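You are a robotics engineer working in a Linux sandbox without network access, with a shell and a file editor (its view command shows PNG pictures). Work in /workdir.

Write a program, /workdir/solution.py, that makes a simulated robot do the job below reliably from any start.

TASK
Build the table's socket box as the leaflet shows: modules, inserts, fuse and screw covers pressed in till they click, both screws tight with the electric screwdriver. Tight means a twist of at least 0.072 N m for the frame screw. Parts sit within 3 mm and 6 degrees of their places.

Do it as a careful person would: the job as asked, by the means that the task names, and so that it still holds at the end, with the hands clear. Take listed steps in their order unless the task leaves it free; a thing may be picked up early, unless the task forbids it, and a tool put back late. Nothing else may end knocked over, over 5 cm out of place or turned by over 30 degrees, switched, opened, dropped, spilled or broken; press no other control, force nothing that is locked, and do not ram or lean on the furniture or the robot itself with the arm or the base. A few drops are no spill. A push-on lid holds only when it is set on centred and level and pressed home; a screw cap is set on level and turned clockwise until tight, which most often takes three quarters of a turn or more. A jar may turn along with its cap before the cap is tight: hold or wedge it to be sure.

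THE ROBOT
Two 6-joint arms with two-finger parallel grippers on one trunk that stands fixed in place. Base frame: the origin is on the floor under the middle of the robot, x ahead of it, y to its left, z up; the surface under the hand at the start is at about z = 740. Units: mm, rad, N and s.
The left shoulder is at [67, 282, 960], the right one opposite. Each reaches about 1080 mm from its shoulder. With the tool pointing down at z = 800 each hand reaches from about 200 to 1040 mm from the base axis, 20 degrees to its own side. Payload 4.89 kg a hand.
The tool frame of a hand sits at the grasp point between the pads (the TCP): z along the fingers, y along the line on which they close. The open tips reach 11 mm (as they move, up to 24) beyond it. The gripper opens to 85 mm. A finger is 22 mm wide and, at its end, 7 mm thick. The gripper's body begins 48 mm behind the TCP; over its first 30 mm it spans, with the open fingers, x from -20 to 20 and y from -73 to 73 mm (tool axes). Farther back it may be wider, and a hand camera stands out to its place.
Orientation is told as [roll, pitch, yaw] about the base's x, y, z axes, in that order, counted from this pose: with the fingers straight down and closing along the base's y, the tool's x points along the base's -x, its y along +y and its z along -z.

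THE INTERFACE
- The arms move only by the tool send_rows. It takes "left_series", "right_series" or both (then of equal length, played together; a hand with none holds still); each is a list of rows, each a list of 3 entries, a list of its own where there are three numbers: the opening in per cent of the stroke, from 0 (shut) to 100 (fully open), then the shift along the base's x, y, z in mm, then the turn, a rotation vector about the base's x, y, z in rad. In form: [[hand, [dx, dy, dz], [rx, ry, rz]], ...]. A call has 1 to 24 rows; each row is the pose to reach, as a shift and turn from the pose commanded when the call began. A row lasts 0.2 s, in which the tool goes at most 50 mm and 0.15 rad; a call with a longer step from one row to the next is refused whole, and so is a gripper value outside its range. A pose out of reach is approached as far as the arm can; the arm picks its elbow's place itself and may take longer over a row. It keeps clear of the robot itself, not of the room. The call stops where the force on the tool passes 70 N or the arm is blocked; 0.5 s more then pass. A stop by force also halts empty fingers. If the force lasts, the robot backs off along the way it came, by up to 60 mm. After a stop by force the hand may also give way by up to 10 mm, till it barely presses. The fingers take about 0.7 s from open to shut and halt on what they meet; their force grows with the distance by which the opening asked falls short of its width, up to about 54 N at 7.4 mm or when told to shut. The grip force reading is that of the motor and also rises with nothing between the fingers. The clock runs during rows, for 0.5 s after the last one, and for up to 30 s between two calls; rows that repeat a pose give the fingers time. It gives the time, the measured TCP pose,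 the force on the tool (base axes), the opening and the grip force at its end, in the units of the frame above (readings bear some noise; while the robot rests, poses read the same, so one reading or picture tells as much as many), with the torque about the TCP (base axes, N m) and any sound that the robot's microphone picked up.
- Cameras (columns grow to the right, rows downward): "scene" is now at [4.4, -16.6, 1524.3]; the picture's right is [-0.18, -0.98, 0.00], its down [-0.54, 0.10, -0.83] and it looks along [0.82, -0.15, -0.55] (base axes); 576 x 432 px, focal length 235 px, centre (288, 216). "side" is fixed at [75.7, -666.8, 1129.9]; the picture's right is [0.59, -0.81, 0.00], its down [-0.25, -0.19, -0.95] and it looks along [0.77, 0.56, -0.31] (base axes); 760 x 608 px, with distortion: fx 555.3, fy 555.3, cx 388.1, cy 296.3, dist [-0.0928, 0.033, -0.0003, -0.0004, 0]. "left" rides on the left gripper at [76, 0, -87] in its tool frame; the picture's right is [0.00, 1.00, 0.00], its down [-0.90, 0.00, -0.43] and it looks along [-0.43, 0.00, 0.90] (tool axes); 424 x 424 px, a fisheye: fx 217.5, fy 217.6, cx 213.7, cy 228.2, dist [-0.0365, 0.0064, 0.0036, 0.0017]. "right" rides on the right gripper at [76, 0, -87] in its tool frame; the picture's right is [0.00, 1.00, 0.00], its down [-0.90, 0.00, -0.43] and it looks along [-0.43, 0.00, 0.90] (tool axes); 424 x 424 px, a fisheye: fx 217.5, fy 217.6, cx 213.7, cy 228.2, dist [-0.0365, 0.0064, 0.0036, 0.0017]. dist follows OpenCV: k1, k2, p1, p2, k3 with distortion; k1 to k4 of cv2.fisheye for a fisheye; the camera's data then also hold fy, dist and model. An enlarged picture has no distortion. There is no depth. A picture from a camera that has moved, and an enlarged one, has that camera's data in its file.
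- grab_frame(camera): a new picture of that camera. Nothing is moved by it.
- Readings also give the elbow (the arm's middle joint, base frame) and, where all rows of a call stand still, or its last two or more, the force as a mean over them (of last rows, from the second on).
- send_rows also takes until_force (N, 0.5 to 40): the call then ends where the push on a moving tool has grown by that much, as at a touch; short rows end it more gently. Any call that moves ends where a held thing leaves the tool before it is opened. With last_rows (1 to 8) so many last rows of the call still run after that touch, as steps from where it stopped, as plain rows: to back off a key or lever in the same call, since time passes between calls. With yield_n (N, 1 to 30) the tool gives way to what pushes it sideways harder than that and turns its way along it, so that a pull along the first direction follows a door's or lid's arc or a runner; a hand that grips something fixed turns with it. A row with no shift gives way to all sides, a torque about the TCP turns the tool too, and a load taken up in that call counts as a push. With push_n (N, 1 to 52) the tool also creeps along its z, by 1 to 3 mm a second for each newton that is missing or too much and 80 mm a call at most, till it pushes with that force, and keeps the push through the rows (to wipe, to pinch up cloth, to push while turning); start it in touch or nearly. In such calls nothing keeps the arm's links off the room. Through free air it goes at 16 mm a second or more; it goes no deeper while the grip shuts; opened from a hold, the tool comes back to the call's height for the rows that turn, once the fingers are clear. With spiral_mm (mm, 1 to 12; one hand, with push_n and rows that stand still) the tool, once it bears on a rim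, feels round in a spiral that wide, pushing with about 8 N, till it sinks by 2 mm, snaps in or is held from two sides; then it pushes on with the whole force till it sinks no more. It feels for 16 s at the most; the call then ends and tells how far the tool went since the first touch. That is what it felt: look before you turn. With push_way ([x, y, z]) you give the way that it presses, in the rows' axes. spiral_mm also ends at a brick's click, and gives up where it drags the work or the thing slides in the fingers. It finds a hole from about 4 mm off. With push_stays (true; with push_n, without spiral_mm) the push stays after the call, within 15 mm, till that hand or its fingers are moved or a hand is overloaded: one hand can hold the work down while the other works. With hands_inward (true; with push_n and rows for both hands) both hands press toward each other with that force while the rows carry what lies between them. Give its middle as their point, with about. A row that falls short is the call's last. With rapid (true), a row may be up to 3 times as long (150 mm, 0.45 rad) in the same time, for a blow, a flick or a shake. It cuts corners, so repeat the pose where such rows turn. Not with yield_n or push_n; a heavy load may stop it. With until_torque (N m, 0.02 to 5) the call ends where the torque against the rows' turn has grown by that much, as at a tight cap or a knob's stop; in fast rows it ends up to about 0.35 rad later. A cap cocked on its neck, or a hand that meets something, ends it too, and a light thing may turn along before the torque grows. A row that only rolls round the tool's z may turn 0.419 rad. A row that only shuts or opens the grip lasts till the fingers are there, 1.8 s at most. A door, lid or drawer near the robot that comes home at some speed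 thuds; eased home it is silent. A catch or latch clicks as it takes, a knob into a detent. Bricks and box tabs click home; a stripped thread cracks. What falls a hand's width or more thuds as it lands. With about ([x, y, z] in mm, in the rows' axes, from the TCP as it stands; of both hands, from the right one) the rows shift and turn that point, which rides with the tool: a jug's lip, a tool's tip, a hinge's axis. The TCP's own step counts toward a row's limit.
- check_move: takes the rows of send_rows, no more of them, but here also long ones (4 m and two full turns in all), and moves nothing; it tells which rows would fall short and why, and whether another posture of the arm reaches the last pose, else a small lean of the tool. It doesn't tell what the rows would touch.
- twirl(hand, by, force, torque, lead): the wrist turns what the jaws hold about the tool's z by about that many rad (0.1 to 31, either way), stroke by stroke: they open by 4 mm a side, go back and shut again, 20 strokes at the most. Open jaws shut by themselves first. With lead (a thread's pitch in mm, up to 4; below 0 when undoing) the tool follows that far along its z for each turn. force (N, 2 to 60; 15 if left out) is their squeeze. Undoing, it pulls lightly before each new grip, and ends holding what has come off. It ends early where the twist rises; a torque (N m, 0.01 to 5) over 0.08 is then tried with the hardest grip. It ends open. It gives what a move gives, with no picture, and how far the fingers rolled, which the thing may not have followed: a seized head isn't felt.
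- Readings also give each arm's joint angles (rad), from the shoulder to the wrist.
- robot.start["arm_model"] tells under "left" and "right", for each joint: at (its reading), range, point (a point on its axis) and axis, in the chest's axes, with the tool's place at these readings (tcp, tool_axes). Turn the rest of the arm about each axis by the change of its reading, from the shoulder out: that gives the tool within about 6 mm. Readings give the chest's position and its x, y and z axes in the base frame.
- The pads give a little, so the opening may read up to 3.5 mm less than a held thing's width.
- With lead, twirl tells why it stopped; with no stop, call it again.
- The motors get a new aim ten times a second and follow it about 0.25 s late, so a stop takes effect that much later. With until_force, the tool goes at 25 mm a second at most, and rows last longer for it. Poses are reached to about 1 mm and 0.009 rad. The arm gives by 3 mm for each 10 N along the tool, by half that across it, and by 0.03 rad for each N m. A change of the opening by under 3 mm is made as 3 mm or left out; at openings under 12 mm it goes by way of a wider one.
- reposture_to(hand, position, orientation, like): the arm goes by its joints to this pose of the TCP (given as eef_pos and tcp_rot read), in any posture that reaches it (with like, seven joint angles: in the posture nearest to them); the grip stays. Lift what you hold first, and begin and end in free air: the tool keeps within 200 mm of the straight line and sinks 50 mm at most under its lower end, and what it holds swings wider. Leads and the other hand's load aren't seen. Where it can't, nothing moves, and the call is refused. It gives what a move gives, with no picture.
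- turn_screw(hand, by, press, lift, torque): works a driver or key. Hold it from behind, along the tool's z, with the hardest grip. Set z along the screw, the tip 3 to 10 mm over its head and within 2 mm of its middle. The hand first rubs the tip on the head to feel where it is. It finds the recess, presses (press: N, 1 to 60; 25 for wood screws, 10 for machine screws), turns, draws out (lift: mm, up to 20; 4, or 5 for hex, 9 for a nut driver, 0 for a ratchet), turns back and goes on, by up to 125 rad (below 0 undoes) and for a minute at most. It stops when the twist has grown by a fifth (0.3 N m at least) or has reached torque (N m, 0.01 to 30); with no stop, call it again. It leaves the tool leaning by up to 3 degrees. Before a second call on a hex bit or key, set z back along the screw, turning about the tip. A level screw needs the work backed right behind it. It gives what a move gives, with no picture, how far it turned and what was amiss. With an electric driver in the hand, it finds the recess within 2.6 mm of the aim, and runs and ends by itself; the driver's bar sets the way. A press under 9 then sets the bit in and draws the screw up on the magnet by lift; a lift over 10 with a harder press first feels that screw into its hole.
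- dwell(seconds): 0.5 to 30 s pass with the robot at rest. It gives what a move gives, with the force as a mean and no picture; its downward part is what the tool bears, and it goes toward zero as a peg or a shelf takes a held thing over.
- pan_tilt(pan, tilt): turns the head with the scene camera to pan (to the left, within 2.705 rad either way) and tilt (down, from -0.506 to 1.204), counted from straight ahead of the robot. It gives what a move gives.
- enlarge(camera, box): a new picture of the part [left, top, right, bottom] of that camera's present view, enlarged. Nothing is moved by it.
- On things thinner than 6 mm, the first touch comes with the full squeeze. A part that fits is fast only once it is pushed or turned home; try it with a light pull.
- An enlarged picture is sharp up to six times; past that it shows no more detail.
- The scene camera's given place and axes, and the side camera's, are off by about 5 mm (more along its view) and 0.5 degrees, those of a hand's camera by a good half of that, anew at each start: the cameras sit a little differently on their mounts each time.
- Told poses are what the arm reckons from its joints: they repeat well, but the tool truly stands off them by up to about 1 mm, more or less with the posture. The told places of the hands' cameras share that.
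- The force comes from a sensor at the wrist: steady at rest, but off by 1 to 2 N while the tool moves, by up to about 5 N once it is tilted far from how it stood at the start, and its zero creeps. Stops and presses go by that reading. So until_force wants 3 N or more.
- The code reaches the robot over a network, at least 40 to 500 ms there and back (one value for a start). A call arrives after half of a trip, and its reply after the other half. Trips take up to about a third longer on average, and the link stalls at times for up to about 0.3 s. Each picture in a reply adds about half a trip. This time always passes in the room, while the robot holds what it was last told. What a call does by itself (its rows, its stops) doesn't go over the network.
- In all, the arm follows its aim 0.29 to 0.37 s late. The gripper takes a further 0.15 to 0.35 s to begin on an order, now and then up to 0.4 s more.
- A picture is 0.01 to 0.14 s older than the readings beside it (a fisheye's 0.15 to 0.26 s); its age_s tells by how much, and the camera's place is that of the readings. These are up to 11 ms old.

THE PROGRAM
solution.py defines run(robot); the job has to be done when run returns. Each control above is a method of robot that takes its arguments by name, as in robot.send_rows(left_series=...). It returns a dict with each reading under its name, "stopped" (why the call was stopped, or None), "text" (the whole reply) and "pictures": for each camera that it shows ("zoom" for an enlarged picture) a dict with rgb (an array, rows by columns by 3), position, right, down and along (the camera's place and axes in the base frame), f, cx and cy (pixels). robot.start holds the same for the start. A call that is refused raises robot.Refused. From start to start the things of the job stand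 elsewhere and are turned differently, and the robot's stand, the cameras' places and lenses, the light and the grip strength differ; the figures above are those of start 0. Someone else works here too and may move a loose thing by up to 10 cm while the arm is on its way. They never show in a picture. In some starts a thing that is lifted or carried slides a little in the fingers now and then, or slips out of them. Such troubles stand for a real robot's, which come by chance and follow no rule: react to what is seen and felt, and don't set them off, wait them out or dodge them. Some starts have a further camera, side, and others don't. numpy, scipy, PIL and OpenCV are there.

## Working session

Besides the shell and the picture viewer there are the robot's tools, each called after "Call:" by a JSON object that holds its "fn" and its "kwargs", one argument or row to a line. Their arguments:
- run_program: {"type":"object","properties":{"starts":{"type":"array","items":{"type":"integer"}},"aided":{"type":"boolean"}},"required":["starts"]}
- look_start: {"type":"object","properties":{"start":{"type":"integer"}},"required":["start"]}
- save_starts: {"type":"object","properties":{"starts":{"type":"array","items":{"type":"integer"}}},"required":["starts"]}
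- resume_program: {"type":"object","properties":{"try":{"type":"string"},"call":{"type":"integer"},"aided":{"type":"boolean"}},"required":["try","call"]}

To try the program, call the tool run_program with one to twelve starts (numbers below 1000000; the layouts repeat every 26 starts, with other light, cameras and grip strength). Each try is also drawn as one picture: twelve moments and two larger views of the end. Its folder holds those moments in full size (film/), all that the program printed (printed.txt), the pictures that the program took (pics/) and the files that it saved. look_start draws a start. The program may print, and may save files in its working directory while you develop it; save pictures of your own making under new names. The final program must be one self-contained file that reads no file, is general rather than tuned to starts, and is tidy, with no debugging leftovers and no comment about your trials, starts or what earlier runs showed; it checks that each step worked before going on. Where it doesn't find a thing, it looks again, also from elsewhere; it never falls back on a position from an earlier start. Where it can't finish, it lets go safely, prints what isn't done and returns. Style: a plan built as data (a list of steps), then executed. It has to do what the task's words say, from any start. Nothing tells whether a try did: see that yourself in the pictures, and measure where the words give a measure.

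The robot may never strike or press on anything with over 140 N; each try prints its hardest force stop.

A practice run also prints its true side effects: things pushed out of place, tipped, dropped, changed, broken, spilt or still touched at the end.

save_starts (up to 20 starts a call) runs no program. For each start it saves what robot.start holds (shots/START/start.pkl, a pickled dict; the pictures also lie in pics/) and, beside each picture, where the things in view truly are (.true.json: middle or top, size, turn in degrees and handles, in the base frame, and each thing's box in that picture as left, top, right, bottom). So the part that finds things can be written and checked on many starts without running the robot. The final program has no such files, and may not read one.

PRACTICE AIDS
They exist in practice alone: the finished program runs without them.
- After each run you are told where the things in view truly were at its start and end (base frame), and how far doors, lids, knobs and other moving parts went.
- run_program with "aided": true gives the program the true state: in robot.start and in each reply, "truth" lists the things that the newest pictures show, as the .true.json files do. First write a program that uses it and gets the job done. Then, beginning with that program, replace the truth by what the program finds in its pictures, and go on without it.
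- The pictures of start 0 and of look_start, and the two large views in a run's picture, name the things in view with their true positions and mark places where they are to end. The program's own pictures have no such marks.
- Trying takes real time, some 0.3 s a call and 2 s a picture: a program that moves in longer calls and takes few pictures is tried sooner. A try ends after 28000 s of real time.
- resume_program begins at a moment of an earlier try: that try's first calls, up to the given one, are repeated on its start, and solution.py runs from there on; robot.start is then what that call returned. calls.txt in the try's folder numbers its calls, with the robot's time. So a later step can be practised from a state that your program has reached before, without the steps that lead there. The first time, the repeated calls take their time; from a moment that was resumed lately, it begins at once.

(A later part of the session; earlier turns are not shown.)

```bash
cd /workdir && cat src/40_vision.py src/50_motion.py
```

```text
# ----------------------------------------------------------------------------
# Vision: laying shapes over pictures
# ----------------------------------------------------------------------------

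def sample(image, pixels):
    """The image's values at these pixels, which have the form (rows, columns, 2)."""
    return cv2.remap(image, np.float32(pixels), None, cv2.INTER_LINEAR, borderMode=cv2.BORDER_REPLICATE)


# Tint (log of red and of blue over green), its tolerance, and the range of the log brightness,
# all in a light that gives the table its usual green and the brightness 1.
TABLE_GREEN = np.array([0.86, 1.0, 0.87])
COLOURS = {
    "table": (-0.15, -0.14, 0.07, -0.9, 0.4), "aluminium": (-0.03, 0.0, 0.08, -0.8, 2.0),
    "white": (-0.01, -0.03, 0.08, -0.15, 2.0), "grey": (-0.03, 0.01, 0.08, -0.9, 0.15),
    "black": (0.0, 0.01, 0.13, -4.0, 0.0), "hole": (0.0, -0.1, 0.5, -5.0, -0.45),
    "steel": (-0.08, -0.07, 0.14, -3.0, 2.0),
    "beige": (0.08, -0.22, 0.1, -0.6, 0.7), "wood": (0.2, -0.42, 0.14, -1.1, 0.5),
    "teal": (-0.85, 0.0, 0.15, -1.5, 0.5), "green": (-0.65, -0.5, 0.15, -1.6, 0.4),
    "blue": (-0.45, 0.52, 0.17, -1.5, 0.5), "purple": (0.2, 0.45, 0.17, -1.6, 0.4),
    "yellow": (0.12, -1.05, 0.17, -1.2, 0.6), "orange": (0.6, -0.78, 0.2, -1.2, 0.6),
    "red": (1.0, -0.08, 0.2, -1.3, 0.6),
}


def table_colour(rgb, expected):
    """The colour of the table in this picture: that of the pixels with about the expected tint."""
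    pixels = cv2.blur(rgb, (3, 3))[::4, ::4].reshape(-1, 3) + 3.0
    tint = np.log(pixels / expected)
    alike = np.linalg.norm(tint - tint.mean(1, keepdims=True), axis=1) < 0.06
    return np.median(pixels[alike], 0) if alike.mean() > 0.1 else expected


def colour_map(picture, name):
    """How well each pixel has this colour, from 0 to 1."""
    if name.startswith("not "):
        return 1 - colour_map(picture, name[4:])
    cache = picture.cache
    if "tint" not in cache:
        even = (cv2.GaussianBlur(np.float32(picture.rgb), (0, 0), 0.8) + 3) * np.float32(
            TABLE_GREEN / table_colour(picture.rgb, picture.table))
        cache["tint"], cache["light"] = np.log(even[..., ::2] / even[..., 1:2]), np.log(even.mean(2))
    if name not in cache:
        *usual, tolerance, darkest, lightest = COLOURS[name]
        usual, tint, light = np.float32(usual), cache["tint"], cache["light"]
        if usual @ usual > 0.22:        # glare and shade pale or deepen a strong colour
            usual = usual * np.clip(tint @ usual / (usual @ usual), 0.55, 1.5)[..., None]
        match = np.clip(2 - 1.5 * np.linalg.norm(tint - usual, axis=2) / tolerance, 0, 1)
        match *= np.clip(0.5 + 5 * np.minimum(light - darkest, lightest - light), 0, 1)
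        if name == "steel":             # it mirrors the table, and shows by its glints and shades
            patchy = np.abs(light - cv2.medianBlur(light, 5)) + np.abs(light - cv2.blur(light, (11, 11)))
            match *= np.clip(cv2.blur(patchy, (3, 3)) / 0.06 - 0.5, 0, 1)
        cache[name] = match
    return cache[name]


def hand_boxes(opening):
    """The gripper as boxes in the tool frame, for what it hides."""
    half, tip, boxes = opening / 2, tip_length(opening), Boxes.between((-38, -42, -130), (32, 42, -62))
    boxes += Boxes.between((-20, -30, -70), (20, 30, -48))
    for sign in (-1, 1):
        boxes += Boxes.between((-11, sign * (half + 0.3), tip - 38), (11, sign * (half + 7.5), tip - 1))
        boxes += Boxes.between((-8, sign * (half + 7), tip - 38), (8, sign * (half + 13.5), tip - 4))
        boxes += Boxes.between((-19, sign * (half - 1), tip - 56), (19, sign * (half + 30), tip - 38))
        boxes += Boxes.between((-19, sign * (half * 0.4 + 2), -70), (19, sign * (half + 40), tip - 56))
    return boxes


class View:
    """A picture together with what stands in the way in it."""

    def __init__(self, picture, others=Boxes()):
        self.picture = picture
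        self.blockers = (others + hand_boxes(picture.opening).moved(picture.tool)).grown(0.5)

    def _shown(self, shape, place, local, normals):
        """Which of these surface points of the placed shape are in sight."""
        points, eye = apply(place, local), self.picture.eye
        shown = self.picture.inside(self.picture.project(points))
        blockers = self.blockers.near(np.vstack([points[shown], eye]), 0)
        shown[shown] = ~(shape.boxes.grown(-0.2).hide((local + 0.4 * normals)[shown], point_of(inverse(place), eye))
                         | blockers.hide(points[shown], eye))
        return shown

    def outline(self, shape, place):
        """The shape's visible edges: their points, their normals in the picture, their weights."""
        centres, ways, first, second, radius, clear = np.split(shape.edges, (3, 6, 9, 12, 13), 1)
        sight = unit(point_of(inverse(place), self.picture.eye) - centres)
        a, b = (first * sight).sum(1, keepdims=True), (second * sight).sum(1, keepdims=True)
        crease = (a > 0) & (b > 0)
        normals = unit(np.where(crease, first + second, first * abs(b) + second * abs(a)))
        weights = np.where(crease, clear * (np.minimum(a, b) > 0.12), 1.0 * ((a > 0) | (b > 0)))[:, 0]
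        keep = (weights > 0.05) & (np.abs((ways * sight).sum(1)) < 0.95)
        local = centres + radius * normals
        keep[keep] = self._shown(shape, place, local[keep], (normals * (1 + radius))[keep])
        points = apply(place, local[keep])
        along = unit(self.picture.project(points + ways[keep] @ place[:3, :3].T) - self.picture.project(points))
        return points, along[:, ::-1] * (1, -1), weights[keep]

    def spots(self, shape, place):
        """The shape's visible spots of colour."""
        local, normals = shape.spots[:, :3], shape.spots[:, 3:]
        keep = (unit(point_of(inverse(place), self.picture.eye) - local) * normals).sum(1) > 0.3
        keep[keep] = self._shown(shape, place, local[keep], normals[keep])
        return apply(place, local[keep]), shape.colours[keep]

    def tells(self, shape, place):
        """For each of the shape's visible tells, how well it has its colour."""
        eye = point_of(inverse(place), self.picture.eye)
        return [look_up(colour_map(self.picture, colour)[None], 0, self.picture.project(point_of(place, point)))
                for point, normal, colour in shape.tells
                if unit(eye - point) @ normal > 0.25 and self._shown(shape, place, point[None], normal[None])[0]]

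    def edge_offsets(self, pixels, across, reach):
        """How far along `across` the nearest good edge lies from each pixel, and how clear it is."""
        if "smooth" not in self.picture.cache:
            self.picture.cache["smooth"] = cv2.GaussianBlur(np.float32(self.picture.rgb), (0, 0), 0.7)
        offsets = np.arange(-math.ceil(reach) - 2, math.ceil(reach) + 2.1, 0.5)
        lines = pixels[:, None] + offsets[:, None] * across[:, None]
        along = (across[:, ::-1] * (1, -1))[:, None]
        profile = sum(sample(self.picture.cache["smooth"], lines + k * along) for k in (-2, 0, 2)) / 3
        slope = np.linalg.norm(profile[:, 4:] - profile[:, :-4], axis=2)
        contrast = slope / (profile[:, 2:-2].mean(2) + 40)
        offsets = offsets[2:-2]
        peak = np.zeros(slope.shape, bool)
        peak[:, 1:-1] = (slope[:, 1:-1] >= slope[:, :-2]) & (slope[:, 1:-1] > slope[:, 2:])
        clarity = peak * contrast ** 2 / (contrast ** 2 + 0.09 ** 2)
        best = (clarity * contrast ** 0.3 * np.exp(-(offsets / reach) ** 2))[:, 1:-1].argmax(1) + 1
        rows = np.arange(len(pixels))
        before, top, after = (slope[rows, best + k] for k in (-1, 0, 1))
        fraction = np.clip(0.5 * (after - before) / np.maximum(2 * top - before - after, 1e-6), -1, 1)
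        return offsets[best] + 0.5 * fraction, clarity[rows, best]


def firmness(axis, slide, spin, lift, lean):
    """Weights for a thing that lies against a plane: it may slide and spin in it, but hardly leave it."""
    normal = np.outer(axis, axis)
    weights = np.zeros((6, 6))
    weights[:3, :3] = normal / lift ** 2 + (np.eye(3) - normal) / slide ** 2
    weights[3:, 3:] = normal / spin ** 2 + (np.eye(3) - normal) / lean ** 2
    return weights


def fit(sights, guess, prior, reaches=(6, 4, 3, 2, 2), expected=None):
    """Moves a shape from the guess till its edges lie on those of the pictures.

    sights: pairs of a view and the shape that it shows. Gives the pose and the share of the
    edges that were found.
    """
    place, support, pivot = guess, 0.0, None
    expected = guess if expected is None else expected
    for reach in reaches:
        outlines = [(view, *view.outline(shape, place)) for view, shape in sights]
        outlines = [outline for outline in outlines if len(outline[1]) > 5]
        if not outlines:
            return guess, 0.0
        if pivot is None:
            pivot = point_of(inverse(place), np.vstack([outline[1] for outline in outlines]).mean(0))
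        middle, rows = point_of(place, pivot), []
        for view, points, across, weights in outlines:
            picture = view.picture
            pixels = picture.project(points)
            offsets, clarity = view.edge_offsets(pixels, across, reach)
            slopes = np.stack([((picture.project(points + 0.01 * e) - pixels) * across).sum(1) / 0.01
                               for e in (X, Y, Z)], 1)
            noise = math.hypot(0.4, 0.05 * picture.scale(middle))
            rows.append(np.column_stack([slopes, np.cross(points - middle, slopes), offsets]) / noise)
            rows[-1] = np.column_stack([rows[-1], weights, clarity])
        rows = np.vstack(rows)
        jacobian, offsets, weights, clarity = rows[:, :6], rows[:, 6], rows[:, 7], rows[:, 8]
        astray = np.concatenate([point_of(expected, pivot) - middle,
                                 turn_vector(expected[:3, :3] @ place[:3, :3].T)])
        twist = np.zeros(6)
        for width in (2.0 * reach, 1.2 * reach, 0.7 * reach, 0.7 * reach):
            trust = weights * clarity / (1 + ((offsets - jacobian @ twist) / width) ** 2) ** 2
            weighted = jacobian.T * trust * min(1, 60 / weights.sum())
            twist = np.linalg.solve(weighted @ jacobian + prior, weighted @ offsets + prior @ astray)
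        place = twisted(place, twist, middle)
        support = np.average(clarity / (1 + ((offsets - jacobian @ twist) / 3) ** 4), weights=weights)
    return place, support


def edge_maps(picture, spread):
    """For eight directions, how clear an edge runs within `spread` pixels of each pixel."""
    if ("edges", spread) not in picture.cache:
        smooth = cv2.GaussianBlur(np.float32(picture.rgb), (0, 0), 0.8)
        slopes = np.stack([cv2.Sobel(smooth, -1, *order) / 4 for order in ((1, 0), (0, 1))], -1)
        energy = (slopes ** 2).sum(-1)
        main = np.take_along_axis(slopes, energy.argmax(2)[..., None, None], 2)[:, :, 0]
        contrast = energy.sum(2) / (smooth.mean(2) + 40) ** 2
        angle, maps = np.arctan2(main[..., 1], main[..., 0]), []
        for k in range(8):
            clarity = contrast / (contrast + 0.14 ** 2) * np.cos(angle - np.float32(k * math.pi / 8)) ** 6
            clarity = cv2.dilate(clarity, np.ones((spread // 2 * 2 + 1,) * 2))
            maps.append(cv2.GaussianBlur(clarity, (0, 0), 0.3 + 0.35 * spread))
        picture.cache["edges", spread] = np.stack(maps)
    return picture.cache["edges", spread]


def look_up(maps, layers, pixels):
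    columns, rows = np.moveaxis(np.rint(pixels).astype(int), -1, 0)
    return maps[layers, rows.clip(0, maps.shape[1] - 1), columns.clip(0, maps.shape[2] - 1)]


def search(sights, places, shifts, step):
    """Tries every one of the places with every shift, and gives the pose that matches best."""
    best, most = places[0], -1.0
    for place in places:
        edges, colours = [np.zeros((len(shifts), 0))], [np.zeros((len(shifts), 0))]
        for view, shape in sights:
            picture = view.picture
            points, across, weights = view.outline(shape, place)
            if len(points) > 5:
                few = np.flatnonzero(weights > 0.5)[::len(points) // 150 + 1]
                layers = np.rint(np.arctan2(across[few, 1], across[few, 0]) * 8 / math.pi).astype(int) % 8
                spread = min((1, 2, 4, 8), key=lambda n: abs(n - step * picture.scale(points.mean(0))))
                pixels = picture.project(points[few] + shifts[:, None])
                edges.append(look_up(edge_maps(picture, spread), layers, pixels))
            points, names = view.spots(shape, place)
            for name in set(names):
                pixels = picture.project(points[names == name][::len(points) // 80 + 1] + shifts[:, None])
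                colours.append(look_up(colour_map(picture, name)[None], 0, pixels))
        scores = sum(found.sum(1) / (found.shape[1] + 2) for found in map(np.hstack, (edges, colours)))
        if scores.max() > most:
            best, most = shifted(place, shifts[scores.argmax()]), scores.max()
    return best


def grid(axes, reach, step):
    """Shifts along these axes, up to `reach` either way."""
    steps = np.linspace(-reach, reach, 2 * math.ceil(reach / step) + 1)
    return np.array(list(itertools.product(steps, repeat=len(axes)))) @ np.array(axes)


def colour_share(sights, place, only=None):
    """The share of the shape's visible spots (or of those of one colour) that look as they should."""
    found = [np.zeros(0)]
    for view, shape in sights:
        points, names = view.spots(shape, place)
        for name in set(names) & {only} if only else set(names):
            pixels = view.picture.project(points[names == name])
            found.append(look_up(colour_map(view.picture, name)[None], 0, pixels))
    found = np.concatenate(found)
    return found.sum() / (len(found) + 0.5)


def locate(shape, guess, views, reach, swing, axis=Z, lift=1.0, lean=0.005):
    """Finds a shape that may be `reach` mm and `swing` rad from the guess, square to the axis.

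    Gives its pose, and a score from 0 to 1 for how well the pictures bear it out.
    """
    sights = [(view, shape) for view in views]
    points = np.vstack([view.outline(shape, guess)[0] for view in views] + [np.zeros((0, 3))])
    if len(points) < 10:
        return guess, 0.0
    middle = points.mean(0)
    size = np.linalg.norm(np.cross(points - middle, axis), axis=1).mean() * 1.3
    finest = 1.5 / max(view.picture.scale(middle) for view in views)
    first = unit(np.cross(axis, guess[:3, np.abs(axis @ guess[:3, :3]).argmin()]))
    place, step = guess, max(reach / 8, finest, size * swing / 40)
    while True:
        angles = grid([[1]], min(swing, math.pi), 1.5 * step / size)
        places = [twisted(place, np.concatenate([np.zeros(3), angle * axis]), middle) for angle in angles]
        place = search(sights, places, grid([first, np.cross(axis, first)], reach, step), step)
        if step < 2.5 * finest:
            break
        reach, swing, step = 1.5 * step, min(swing, 2 * step / size), max(step / 3, finest)
    place, support = fit(sights, place, firmness(axis, 3.0, 3.0 / size, min(lift, shape.size / 80), lean))
    glare = 0.4 if finest < 0.5 else 0.0        # from close by, glare may wash out a thing's colour
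    return place, math.sqrt(support * max(colour_share(sights, place), glare))


def locate_held(shape, guess, views):
    """Finds a shape between the fingers, where it may have slid and swung; gives its pose and support."""
    sights, picture = [(view, shape) for view in views], views[0].picture
    closing, slack = picture.tool[:3, 1], max(1, gap(picture.tool, guess)[0] / 40)
    snug = firmness(closing, 0.1, 0.001, 0.1, 0.001) / slack ** 2
    place, support = fit(sights, guess, snug)
    if support < 0.7:
        across = unit(np.cross(closing, guess[:3, 3] - picture.eye))
        nearby = search(sights, [guess], grid([across], 2, 0.2), 0.2)
        place, support = max((place, support), fit(sights, nearby, snug, expected=guess), key=lambda pair: pair[1])
    if support < 0.7:
        slid, _ = locate(shape, guess, views, 9, min(0.35, 25 / shape.size), closing, 0.1, 0.001)
        slid, better = fit(sights, slid, firmness(closing, 1, 0.02, 0.1, 0.001), (3, 2, 2), guess)
        if better > max(support + 0.15, 0.65):
            return slid, better
    return place, support


def locate_in(pictures, others, shape, guess, swing):
    """Locates a shape in those of the pictures that show most of it."""
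    views = [View(picture, others) for picture in pictures]
    shown = np.array([len(view.outline(shape, guess)[0]) for view in views])
    order = [k for k in np.argsort(-shown)[:2 if shape.size < 150 else 6] if shown[k] > 0.3 * shown.max()]
    return locate(shape, guess, [views[k] for k in order], min(4 + shape.size / 9, 16), swing)


class TopView:
    """The table as seen from above, put together from several pictures."""
    CELL = 2.0
    ORIGIN, CELLS = np.array([480.0, -760.0]), (380, 760)

    def __init__(self, pictures, known):
        self.pictures, self.known = pictures, known
        self.clear = [self._clear(picture) for picture in pictures]
        table, self.coverage = self.colour("table", TABLE)
        self.bare = table > 0.5
        _, patches = cv2.connectedComponents(cv2.morphologyEx(np.uint8(self.bare), cv2.MORPH_OPEN, np.ones((11, 11))))
        largest = np.bincount(patches.ravel(), patches.ravel() > 0).argmax()
        self.on_table = cv2.fillConvexPoly(np.zeros(self.CELLS, np.uint8),
                                           cv2.convexHull(cv2.findNonZero(np.uint8(patches == largest))), 1)

    def inland(self, points):
        """How far these points lie from the table's edge."""
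        depth = cv2.distanceTransform(np.pad(self.on_table[1:-1, 1:-1], 1), cv2.DIST_L2, 3) * self.CELL
        return look_up(depth[None], 0, ((points[..., :2] - self.ORIGIN) / self.CELL)[..., ::-1])

    def _clear(self, picture):
        """The pixels that show neither the hand nor a thing that is known already."""
        clear = np.ones(picture.rgb.shape[:2], np.float32)
        for corners in (self.known.grown(2) + hand_boxes(picture.opening).moved(picture.tool)).corners():
            if ((corners - picture.eye) @ picture.place[:3, 2]).min() > 5:
                cv2.fillConvexPoly(clear, cv2.convexHull(np.int32(picture.project(corners))), 0)
        return clear

    def colour(self, name, level):
        """For each cell, how well it has this colour, and how many pictures show it."""
        to_base = np.array([[0, self.CELL, self.ORIGIN[0]], [self.CELL, 0, self.ORIGIN[1]], [0, 0, level]])
        total = np.zeros(self.CELLS + (2,), np.float32)
        for picture, clear in zip(self.pictures, self.clear):
            lens = np.array([[picture.f, 0, picture.centre[0]], [0, picture.f, picture.centre[1]], Z])
            warp = lens @ picture.place[:3, :3].T @ (to_base - np.outer(picture.eye, Z))
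            layers = cv2.GaussianBlur(np.dstack([colour_map(picture, name) * clear, clear]), (0, 0),
                                      0.4 * self.CELL * picture.f / (picture.eye[2] - level))
            ahead = warp[2, 0] * np.arange(self.CELLS[1]) + warp[2, 1] * np.arange(self.CELLS[0])[:, None]
            total += (ahead + warp[2, 2] > 0)[..., None] * cv2.warpPerspective(
                layers, warp, self.CELLS[::-1], flags=cv2.INTER_LINEAR | cv2.WARP_INVERSE_MAP)
        return total[..., 0] / np.maximum(total[..., 1], 0.5), total[..., 1]

    def candidates(self, kind, shape, rest, count):
        """The poses at which the table shows a patch of the shape's main colour and its form, and how well."""
        points, normals, height = shape.spots[:, :3], shape.spots[:, 3:], kind.height(rest)
        shown = (normals @ rest[2] > 0.3) & ~shape.boxes.grown(-0.2).hide(points + 0.4 * normals, 1e5 * rest[2])
        name = Counter(shape.colours[shown]).most_common(1)[0][0]
        spots = points[shown & (shape.colours == name)] @ rest.T
        colour, _ = self.colour(name, TABLE + height + spots[:, 2].mean())
        size, moat = np.linalg.norm(spots[:, :2], axis=1).max(), 2 + 2 * shape.spacing + 0.3 * height
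        half = math.ceil((size + moat + 8) / self.CELL)
        best, headings = np.zeros(self.CELLS, np.float32), np.zeros(self.CELLS)
        for angle in np.arange(0, math.tau, min(8 / size, 0.5)):
            inner = np.zeros((2 * half + 1,) * 2, np.float32)
            np.add.at(inner, tuple(np.int32(np.rint((spots @ turn(angle * Z).T)[:, :2] / self.CELL) + half).T), 1)
            away = cv2.distanceTransform(np.uint8(inner == 0), cv2.DIST_L2, 3) * self.CELL
            outer = (away > moat) & (away < moat + 8)
            match = cv2.filter2D(colour, -1, inner / inner.sum() - 0.7 * outer / outer.sum(),
                                 borderType=cv2.BORDER_CONSTANT)
            headings[match > best] = angle
            best = np.maximum(best, match)
        if height < 6:      # what is so low has bare table all round it
            ring = cv2.circle(np.zeros((17, 17), np.float32), (8, 8), 8, 1)
            best *= cv2.filter2D(np.float32(self.bare), -1, ring / ring.sum())
        best *= cv2.erode(self.on_table, np.ones((5, 25)), borderValue=0) | (size > 100)
        for _ in range(count):
            cell = np.unravel_index(best.argmax(), best.shape)
            if best[cell] < 0.15:
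                return
            spot = [*(self.ORIGIN + self.CELL * np.array(cell)), TABLE + height]
            yield pose(spot, turn(headings[cell] * Z) @ rest), best[cell]
            cv2.circle(best, (int(cell[1]), int(cell[0])), int(min(size, 30) / self.CELL + 4), 0, -1)

    def find(self, kind, shape):
        """The best match for this shape in the pictures: its pose and its score."""
        best, most = (None, 0.0), 0.0
        for rest in kind.rests[:1]:
            for guess, match in self.candidates(kind, shape, rest, 3):
                if match > most:
                    place, score = locate_in(self.pictures, self.known, shape, guess, kind.swing(guess))
                    if score * match > most and score > kind.seen:
                        best, most = (place, score), score * match
        return best


def calibrate(arm):
    """Finds where the hand's camera truly sits, by the open fingers in its picture."""
    picture = arm.photo(point_of(arm.tool, (0, 0, 0)), 62)
    mount = picture.place = inverse(picture.tool) @ picture.place
    view = View(picture)
    view.blockers = Boxes()
    sights = [(view, finger_shape())]
    fingers = search(sights, [pose()], grid([X, Y, Z], 10, 0.9), 0.9)
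    fingers, support = fit(sights, fingers, firmness(Z, 3, 0.004, 3, 0.004), expected=pose())
    if support > 0.8:
        arm.camera_fix = inverse(arm.mount) @ inverse(fingers) @ mount
    return support > 0.8


# ----------------------------------------------------------------------------
# Moving clear of things
# ----------------------------------------------------------------------------

ROOM_HALF_WIDTH = 770.0


def balls_floor(tool, balls):
    """The height of the hand's lowest point."""
    return (apply(tool, balls[:, :3])[:, 2] - balls[:, 3]).min()


def gaps(centres, radii, boxes):
    """For each set of balls, how near it comes to a box, to the table or to the room's sides."""
    if not centres.size:
        return np.zeros(centres.shape[:-2])
    nearest = np.minimum(centres[..., 2] - TABLE, ROOM_HALF_WIDTH - np.abs(centres[..., 1]))
    limit = (nearest - radii).min(-1, keepdims=True).clip(0, 36) + radii
    return (np.minimum(nearest, boxes.near(centres, limit.max()).distance(centres, limit)) - radii).min(-1)


def clearance(side, tools, balls, boxes):
    """How near the arm comes to things at each tool pose; minus infinity where it doesn't reach."""
    posture = Posture(side, tools)
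    ok, out = posture.ok, np.full(len(tools), -np.inf)
    out[ok] = np.minimum(gaps(apply(tools[ok], balls[:, :3]), balls[:, 3], boxes),
                         gaps(posture.centres[ok], posture.radii, boxes))
    return out


def route(side, start, goal, balls, boxes, height):
    """Rows that lead to the goal clear of everything, slowly where things are near.

    On its way across, the hand keeps `height` mm over the table, above things that may have been moved.
    """
    ends = np.stack([start, goal])
    rolls, room = Posture(side, ends).roll, clearance(side, ends, balls, boxes).clip((-40, -3), 12)
    turning = abs(rolls[1] - rolls[0]) + np.linalg.norm(goal[:3, 2] - start[:3, 2])
    homeward = unit((ARM_BASE * [1, SIDES[side], 1] - ends[:, :3, 3]) * [1, 1, 0])
    detours = itertools.product((0, 12, 25, 45, 70, 110, 160, 230, 300), (0, 25, 70, 150, 260))
    for rise, pull in sorted(detours, key=lambda detour: detour[0] + 1.2 * detour[1]):
        over = ends[:, :3, 3] + pull * homeward
        over[:, 2] = np.maximum(over[:, 2], max(over[:, 2].min(), TABLE + height) + rise)
        corners = np.stack([start[:3, 3], *over, goal[:3, 3]])
        lengths = np.linalg.norm(np.diff(corners, axis=0), axis=1) + [1e-3, 120 * turning + 1e-3, 1e-3]
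        marks = np.concatenate([[0], lengths.cumsum()])
        along = np.linspace(0, marks[-1], int(marks[-1] / 4) + 2)
        share = np.interp(along, marks, (0, 0, 1, 1))
        places = np.stack([np.interp(along, marks, column) for column in corners.T], 1)
        tools = rolled_tools(side, places, start[:3, 2] + share[:, None] * (goal[:3, 2] - start[:3, 2]),
                             rolls[0] + share * (rolls[1] - rolls[0]))
        wanted = np.minimum(np.minimum(room[0] + 0.15 * along, room[1] + 0.15 * along[::-1]), 12) - 1
        check = (along > 8) if not Posture(side, start).ok else along >= 0
        if (clearance(side, tools[check][::5], balls, boxes) < wanted[check][::5]).any():
            continue
        free = clearance(side, tools, balls, boxes)
        if (free >= wanted)[check].all():
            steps = np.linalg.norm(np.diff(places, axis=0), axis=1)
            turns = np.linalg.norm(turn_vector(tools[1:, :3, :3] @ tools[:-1, :3, :3].swapaxes(1, 2)), axis=1)
            pace = np.clip(1.2 * np.maximum(free[1:], 0), 10, 42)
            time = np.concatenate([[0], np.maximum(steps / pace, turns / 0.115).cumsum()])
            rows = np.searchsorted(time, np.linspace(0, time[-1], math.ceil(time[-1]) + 1)[1:-1])
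            return [*tools[rows], goal, goal]
    return None


@lru_cache(None)
def leanings():
    """Tool axes in every direction, upright or leaning about the fingers' closing line."""
    yaws, tilts = np.radians(np.arange(0, 360, 15)), np.radians(np.arange(-45, 61, 15))
    return (turn(yaws[:, None] * Z)[:, None] @ turn(tilts[:, None] * Y) @ DOWN).reshape(-1, 3, 3)
```

```bash
cd /workdir && cat src/55_bench.py src/60_grasp.py
```

```text
# ----------------------------------------------------------------------------
# The bench: what is known about the things, and how to go and look at them
# ----------------------------------------------------------------------------

THINGS = ["leaflet", "stand", "driver", "housing", "frame", "block", "switch", "mains 1", "mains 2",
          "charger", "grey carrier", "beige carrier", "inlet", "grommet", "fuse", "blue insert",
          "yellow insert", "purple insert", "green insert", "cover 1", "cover 2", "screw 1", "screw 2"]
DRIVER_SEAT = pose([0, 0, 82.5 - BIT])
LOOKING_DISTANCE = 165.0


class Thing:
    """One thing on the table. Once it sits in another, or in a hand, it goes where that one goes."""

    def __init__(self, name):
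        self.name, self.kind = name, KINDS[name.rstrip(" 12")]
        self.base, self.seat = None, None
        self.keyed = False      # whether it must keep its heading, although it looks the same either way
        self.clicked = False

    @property
    def place(self):
        return self.seat if self.base is None else self.base.place @ self.seat

    @property
    def root(self):
        return self if self.base is None else self.base.root

    def alike(self):
        return self.kind.alike()[:1 if self.keyed else None]

    def put(self, place, base=None):
        self.base, self.seat = base, place if base is None else inverse(base.place) @ place

    def is_on(self, other):
        return self is other or isinstance(self.base, Thing) and self.base.is_on(other)


class Bench:
    def __init__(self, robot):
        self.arms = {side: Arm(robot, side) for side in SIDES}
        self.head = Head(robot)
        self.things = {name: Thing(name) for name in THINGS}
        self.top = None

    def __getitem__(self, name):
        return self.things[name]

    def boxes(self, *without):
        """The bulk of all known things but these, and what sits on them."""
        known = [thing for thing in self.things.values()
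                 if thing.seat is not None and not any(map(thing.is_on, without))]
        return sum((thing.kind.shape.boxes.moved(thing.place) for thing in known), Boxes())

    def whole(self, thing):
        """The thing's shape together with all that sits on it."""
        shape = Shape(thing.kind.shape.spacing).add(thing.kind.shape, pose())
        for other in self.things.values():
            if other.base is thing:
                shape.add(self.whole(other), other.seat)
        return shape

    def travel(self, arm, goal):
        """Takes the hand to the goal through free air; the other arm keeps out of the way."""
        for other in self.arms.values():
            if other is not arm:
                self.park(other)
        self._go(arm, goal)

    def spread(self, arm, opening):
        """Opens or shuts the empty hand, where there is room for that."""
        balls = np.vstack([hand_balls(round(arm.opening)), hand_balls(opening)])
        if abs(arm.opening - opening) > 1:
            if clearance(arm.side, arm.aim[None], balls, self.boxes())[0] < 3:
                self.park(arm)
            arm.grip(opening)

    def park(self, arm):
        self._go(arm, pose([460, -450 * SIDES[arm.side], 1050], DOWN))

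    def _go(self, arm, goal):
        distance, angle = gap(goal, arm.aim)
        if distance < 1 and angle < 0.01:
            return
        balls, boxes = hand_balls(round(arm.opening)), self.boxes(arm.held)
        if arm.held:
            load = apply(arm.held.seat, self.whole(arm.held).boxes.points())
            balls = np.vstack([balls, np.pad(load, ((0, 0), (0, 1)))])
        rows = route(arm.side, arm.aim, goal, balls, boxes, 0 if arm.held else 90)
        if rows is None:
            raise Trouble(f"the {arm.side} arm finds no free way")
        near = sum(distance < 45 and angle < 0.01 for distance, angle in (gap(row, goal) for row in rows[1:]))
        near *= balls_floor(goal, balls) < TABLE + 70       # low down, it may meet a thing that has been moved
        if not (arm.send(rows[:len(rows) - near]) and arm.send(rows[len(rows) - near:], until_force=9)):
            raise Trouble(f"the {arm.side} arm did not get through ({arm.stopped})")
        if gap(arm.tool, goal)[0] > 2.5:
            arm.reach(goal)

    def _overview(self, offset):
        """Pictures of the whole table from above; the cameras are set up on the way."""
        pictures = []
        for side, arm in self.arms.items():
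            stations = [(770, 0.0, 715, y) for y in (520, 312, 104)] + [(900, 0.25, 955, y) for y in (104, 312, 520)]
            taken, ready = [], arm.table is not None
            self.spread(arm, STROKE)
            for x, lean, target, y in stations:
                y = offset - y * SIDES[side]
                self.travel(arm, pose([x - abs(offset) / 2, y, 1035], turn(-lean * Y) @ DOWN))
                ready = ready or calibrate(arm)
                taken.append(arm.photo(np.array([target, y, TABLE + 10]), 165))
            arm.table = np.median([picture.rgb[120:300:4, 120:300:4] for picture in taken], (0, 1, 2)) + 3
            for picture in taken:
                picture.table, picture.place = arm.table, arm.camera(picture.tool)
            pictures += taken
        return pictures

    def survey(self, offset=0.0):
        """Finds every loose thing: first where it was, else anywhere on the table."""
        pictures = self._overview(offset)
        self.top = TopView(pictures, Boxes())
        loose = [thing for thing in self.things.values() if thing.base is None]
        for thing in loose:
            if thing.seat is not None:
                place, score = locate_in(pictures, self.boxes(thing), self.whole(thing), thing.place,
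                                         min(thing.kind.swing(thing.place), 0.1))
                thing.put(place if score > thing.kind.seen else None)
        for thing in loose:
            if thing.name == "driver" and thing.seat is None:
                stand = self["stand"]
                stand.put(stand.place @ stand.kind.alike()[int(stand.place[1, 0] > 0)])
                thing.put(stand.place @ DRIVER_SEAT, stand)
            elif thing.seat is None:
                place, score = TopView(pictures, self.boxes()).find(thing.kind, self.whole(thing))
                note(f"found {thing.name} {score:.2f}") if score < 0.6 else None
                thing.put(place)

    def viewpoint(self, thing, points, directions, used=()):
        """An arm, its pose and one of the points to see the thing at, as nearly as can be from its direction."""
        boxes, others, best = self.boxes(), self.boxes(thing), (np.inf, None)
        for (side, arm), angle in itertools.product(self.arms.items(), (0.4, 0.15)):
            sight = np.array([-math.sin(angle), 0, math.cos(angle)])
            for point, direction in zip(points, directions):
                eyes = point - LOOKING_DISTANCE * leanings() @ sight
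                tools = pose(eyes - leanings() @ arm.mount[:3, 3], leanings())
                costs = (np.arccos((unit(eyes - point) @ direction).clip(-1, 1)) + 0.1 * (arm.aim[0, 3] < 500)
                         + 0.03 * np.abs(Posture(side, tools).roll - Posture(side, arm.aim).roll)
                         + 0.1 * np.arccos(-tools[:, 2, 2].clip(-1, 1))
                         + sum(1.0 * (np.linalg.norm(eyes - eye, axis=1) < 70) for eye in used))
                order = [k for k in np.argsort(costs) if costs[k] < best[0]]
                free = clearance(side, tools[order], hand_balls(STROKE), boxes) > 12
                corners = point + 6 * np.array([X, -X, Y, -Y])
                for k in itertools.compress(order, free):
                    if not others.near([point, eyes[k]], 6).hide(corners, eyes[k]).any():
                        best = costs[k], (arm, tools[k], point)
                        break
        if best[1] is None:
            raise Trouble(f"there is no place to see the {thing.name} from")
        return best[1]

    def inspect(self, thing):
        """Takes a close look at a loose thing: just where it lies, and which way round."""
        if thing.seat is None:
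            raise Trouble(f"the {thing.name} is not in sight")
        kind, shape, used = thing.kind, self.whole(thing), []
        thing.put(kind.rested(thing.place))
        for reach in (6, 24, 24):
            tells = [(point_of(thing.place, point), unit(thing.place[:3, :3] @ normal + Z))
                     for point, normal, _ in kind.shape.tells[:2] if thing.place[2, :3] @ normal > -0.5]
            tells = tells or [(point_of(thing.place, shape.middle), Z)]
            arm, tool, point = self.viewpoint(thing, *zip(*tells), used)
            self.travel(arm, tool)
            points = [point_of(thing.place, shape.middle)] if shape.size < 100 else [
                point, *apply(thing.place, [-150 * X, 150 * X])]
            views = [View(arm.photo(point, min(shape.size / 2 + reach + 4, 90)), self.boxes(thing)) for point in points]
            used.append(views[0].picture.eye)
            place, score = locate(shape, thing.place, views, reach, kind.swing(thing.place))
            note(f"  #{shot(f'inspect {thing.name} {score:.2f}', views[0], shape, thing.place, place)} inspect {thing.name} {score:.2f} {(place - thing.place)[:3, 3].round(1)} {true_of(arm, thing, place)}", 1 + (score > kind.seen + 0.1))
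            if score < kind.seen:
                continue
            twins = [place, locate(shape, place @ pose(axes=kind.twin), views, 2, 0.02)[0]] if kind.shape.tells else [place]
            votes = [np.mean(views[0].tells(kind.shape, twin) or 0.5) for twin in twins]
            note(f"inspect {thing.name} {score:.2f} {np.round(votes, 2)}") if len(votes) > 1 and abs(votes[0] - votes[1]) < 0.7 else None
            places = twins[np.argmax(votes)] @ kind.alike()[:None if kind.symmetry else 1]
            thing.put(min(places, key=lambda place: gap(place, thing.place)[1]))
            if len(votes) == 1 or abs(votes[0] - votes[1]) > 0.4:
                return
        raise Trouble(f"the {thing.name} is not where it was")

    def confirm(self, thing, pictures, reach=5.0):
        """Corrects the place of a thing that isn't held by these pictures, if it shows in them."""
        shape, views = self.whole(thing), [View(picture, self.boxes(thing)) for picture in pictures]
        if sum(len(view.outline(shape, thing.place)[0]) for view in views) < 25:
            return
        place, score = locate(shape, thing.place, views, reach, min(thing.kind.swing(thing.place), 0.1))
        if score < thing.kind.seen + 0.2:
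            wider = locate(shape, thing.place, views, 20, min(thing.kind.swing(thing.place), 0.3))
            place, score = wider if wider[1] > score + 0.1 else (place, score)
        note(f"  #{shot(f'confirm {thing.name} {score:.2f}', views[0], shape, thing.place, place)} confirm {thing.name} {score:.2f} {(place - thing.place)[:3, 3].round(1)}", 1 + (score > thing.kind.seen + 0.1))
        if score < thing.kind.seen:
            raise Trouble(f"the {thing.name} is not where it was")
        thing.put(place, thing.base)


# ----------------------------------------------------------------------------
# Choosing grasps. A part that can't be taken straight to its place is set down
# on the way, turned over or within the other arm's reach, and is taken anew
# ----------------------------------------------------------------------------

SPARE = 8.0         # how much wider than a part the fingers open to take it or to let it go
NIP = 2.7           # how far down the fingers reach on an insert that is to go all the way in with them
REGRASP_COST, FITTING_CARE = 1.2, 2.0


@dataclass
class Grasps:
    """Many grasps of one part: the tool's poses in the part's frame, the widths, and how poor each is."""
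    tools: np.ndarray
    widths: np.ndarray
    costs: np.ndarray

    def __getitem__(self, which):
        return Grasps(self.tools[which], self.widths[which], self.costs[which])

    def __add__(self, other):
        return Grasps(*map(np.concatenate, zip(astuple(self), astuple(other))))


@lru_cache(None)
def grasp_balls(width):
    return np.vstack([hand_balls(width + SPARE), hand_balls(width)[:28]])


@lru_cache(None)
def grasps_of(kind):
    rows = []
    for hold in kind.holds:
        face = np.array(list(itertools.product(*(np.arange(a, b + 0.5) for a, b in zip(hold.low, hold.high)))))
        middle, square = face.mean(0), np.cross(hold.closing, X if hold.closing[1] else Y)
        for sign, angle in itertools.product((1, -1), np.radians(np.arange(0, 360, 15))):
            axes = tool_axes(sign * hold.closing, turn(angle * hold.closing) @ square)
            across, _, along = ((face - middle) @ axes).T
            tips = along.min() + np.arange(1, 36, 0.5)
            for aside in (0, -3.5, 3.5, -7, 7):
                beyond = np.hypot(np.maximum(np.abs(across - aside) - 7, 0), np.maximum(along - tips[:, None] + 4, 0))
                shares = (beyond < 3.6).sum(1) / hold.area
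                for share in (share for share in (0.65, 0.82, 1.0) if share <= shares.max()):
                    reach = tips[np.argmax(shares >= share)] - tip_length(hold.width)
                    rows.append((pose(middle + axes @ (aside, 0, reach), axes), hold.width,
                                 hold.cost + 2 * (1 - share) ** 2 + 0.01 * abs(aside)))
    grasps = Grasps(*map(np.array, zip(*rows)))
    room = [(kind.shape.boxes.distance(apply(tool, balls[:, :3])) - balls[:, 3]).min()
            for tool, balls in zip(grasps.tools, (hand_balls(width + SPARE) for width in grasps.widths))]
    return grasps[np.array(room) > 1.5]


def nips_of(kind):
    """Grasps from straight above, by the top edge alone."""
    rows = [(pose((0, 0, kind.tops[0][2] - NIP + tip_length(hold.width)), tool_axes(sign * hold.closing, -Z)), hold.width, 0.0)
            for hold in kind.holds if not hold.closing[2] for sign in (1, -1)]
    return Grasps(*map(np.array, zip(*rows)))


def pose_costs(side, tools, balls, boxes, care=1.0):
    """How awkward each tool pose is: leaning, far off, near other things; infinite if it won't do."""
    costs, lean = np.full(tools.shape[:-2], np.inf), np.arccos(-tools[..., 2, 2].clip(-1, 1))
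    fair = (lean < 1.1) & (np.abs(tools[..., 2, 1]) < 0.2)
    fair[fair] = Posture(side, shifted(tools[fair], 35 * Z)).ok
    room = clearance(side, tools[fair], balls, boxes.grown(1.0))
    posture = Posture(side, tools[fair])
    glance = np.maximum(0.75 - tools[fair][:, 2, :3] @ (0.6, 0, -0.8), 0)
    costs[fair] = np.where(room > 0.4, care * (0.5 * lean[fair] ** 2 + 2 * glance ** 2) + 0.6 / (room.clip(0, 15) + 1)
                           + 0.3 * (np.maximum(posture.stretch - 770, 0) / 38) ** 2
                           + 0.02 * np.abs(posture.roll) + 2 * np.abs(tools[fair][:, 2, 1]), np.inf)
    return costs


def grasp_costs(side, places, grasps, boxes, care=1.0):
    """The cost of each grasp (last index) on a part at each of the places."""
    costs = np.empty(places.shape[:-2] + grasps.widths.shape)
    for width in np.unique(grasps.widths):
        which = grasps.widths == width
        tools = places[..., None, :, :] @ grasps.tools[which]
        costs[..., which] = pose_costs(side, tools, grasp_balls(width), boxes, care)
    return costs


@dataclass
class Move:
    """One arm takes a part from the source to the target, which is its goal or a stop on the way."""
    side: str
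    grasp: Grasps
    source: np.ndarray
    target: np.ndarray
    arrives: bool
    cost: float


def free_places(bench, thing, rests, yaws):
    """Where the thing can stand on the table, clear of all else; and how much room it has there."""
    top, kind = bench.top, thing.kind
    cells = np.stack(np.meshgrid(*map(np.arange, top.CELLS), indexing="ij"), -1)
    ground = np.dstack([top.ORIGIN + top.CELL * cells, np.full(top.CELLS, TABLE + 5)])
    room = np.minimum(bench.boxes(thing).distance(ground), top.inland(ground))
    spots = ground[55:205:8, 160:600:8].reshape(-1, 3)
    way = thing.place[:3, np.abs(thing.place[2, :2]).argmin()]
    places = np.array([pose(spots + (kind.height(rest) - 5) * Z, turn((math.atan2(way[1], way[0]) + yaw) * Z) @ rest)
                       for rest in rests for yaw in yaws])
    under = (apply(places, kind.shape.boxes.corners().reshape(-1, 3) if kind.shape.size < 100
                   else kind.shape.boxes.points(40))[..., :2] - top.ORIGIN) / top.CELL
    return places, look_up(room[None], 0, under[..., ::-1]).min(-1)


def stops_on_the_way(bench, thing):
    """Poses in which the part may be set down: the roomiest in each square of the table."""
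    places, room = free_places(bench, thing, thing.kind.rests, np.arange(12) * math.tau / 12)
    squares = (places[0, :, :2, 3] // (90, 110)) @ (100, 1)
    stops = []
    for square, (turned, free) in itertools.product(set(squares), zip(places, room)):
        free = np.where(squares == square, free, 0)
        stops += [turned[free.argmax()]] if free.max() > 12 else []
    return np.reshape(stops, (-1, 4, 4))


def nearest_stop(bench, arm):
    """Where the arm can set down what it holds, with little effort."""
    thing = arm.held
    stops = (stops_on_the_way(bench, thing)[:, None] @ thing.kind.alike()).reshape(-1, 4, 4)
    tools = stops @ inverse(thing.seat)
    costs = (pose_costs(arm.side, shifted(tools, 3 * Z), grasp_balls(round(arm.opening)), bench.boxes(thing))
             + np.linalg.norm(tools[:, :3, 3] - arm.tool[:3, 3], axis=1) / 1000)
    if not np.isfinite(costs.min(initial=np.inf)):
        raise Trouble(f"there is no place to set the {thing.name} down")
    return stops[costs.argmin()]


def best_of_each(costs, grasps):
    """The best grasp from each direction."""
    order = [k for k in np.argsort(costs) if np.isfinite(costs[k])]
    _, first = np.unique(grasps.tools[order, :3, :3].round(2).reshape(-1, 9) + 0.0, axis=0, return_index=True)
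    return np.array(order, int)[first]


def plan_move(bench, thing, goal, last=None):
    """The first of the moves that bring the thing to its goal, in one of the `last` grasps if these are given; or None."""
    kind, boxes, grasps = thing.kind, bench.boxes(thing), grasps_of(thing.kind)
    unfit = np.zeros(len(grasps.costs))
    if last:
        grasps, unfit = grasps + last, np.append(unfit + np.inf, np.zeros(len(last.costs)))
    sources, goals = thing.place @ thing.alike(), goal @ thing.alike()
    taking = np.array([grasp_costs(side, sources, grasps, boxes) + grasps.costs for side in SIDES])
    giving = np.array([grasp_costs(side, goals, grasps, boxes, FITTING_CARE) + grasps.costs + unfit for side in SIDES])
    direct = giving.min(1)
    onward = direct.copy()      # for each arm and grasp, the cost from having the part in hand to the end
    if (taking.min(1) + direct).min() > REGRASP_COST + 0.5:
        stops = stops_on_the_way(bench, thing)
        bare = np.array([pose([650, -400, TABLE + kind.height(rest)], rest) for rest in kind.rests])
        handy = (grasp_costs("right", bare, grasps, Boxes()) + grasps.costs).clip(0, 9).sum(0)
        few = np.unique(np.concatenate([best_of_each(costs, grasps) for costs in (
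            np.where(handy < 9 * len(bare), handy, np.inf), taking.min((0, 1)), direct.min(0))]))
        halting = np.array([grasp_costs(side, stops, grasps[few], boxes) + grasps.costs[few] for side in SIDES])
        detour = sum(np.linalg.norm(stops[:, :3, 3] - end[:3, 3], axis=1) for end in (thing.place, goal)) / 3000
        for _ in range(3 if len(stops) else 0):
            from_stop = (halting + onward[:, None, few]).min((0, 2)) + detour + REGRASP_COST
            by_stop = halting + from_stop[:, None]
            onward[:, few] = np.minimum(direct[:, few], by_stop.min(1))
    total = taking.min(1) + onward
    if not np.isfinite(total.min()):
        return None
    arm, k = np.unravel_index(total.argmin(), total.shape)
    arrives = onward[arm, k] == direct[arm, k]
    target = goals[giving[arm, :, k].argmin()] if arrives else stops[by_stop[arm, :, few.searchsorted(k)].argmin()]
    return Move(list(SIDES)[arm], grasps[k], sources[taking[arm, :, k].argmin()], target, arrives, total.min())
```

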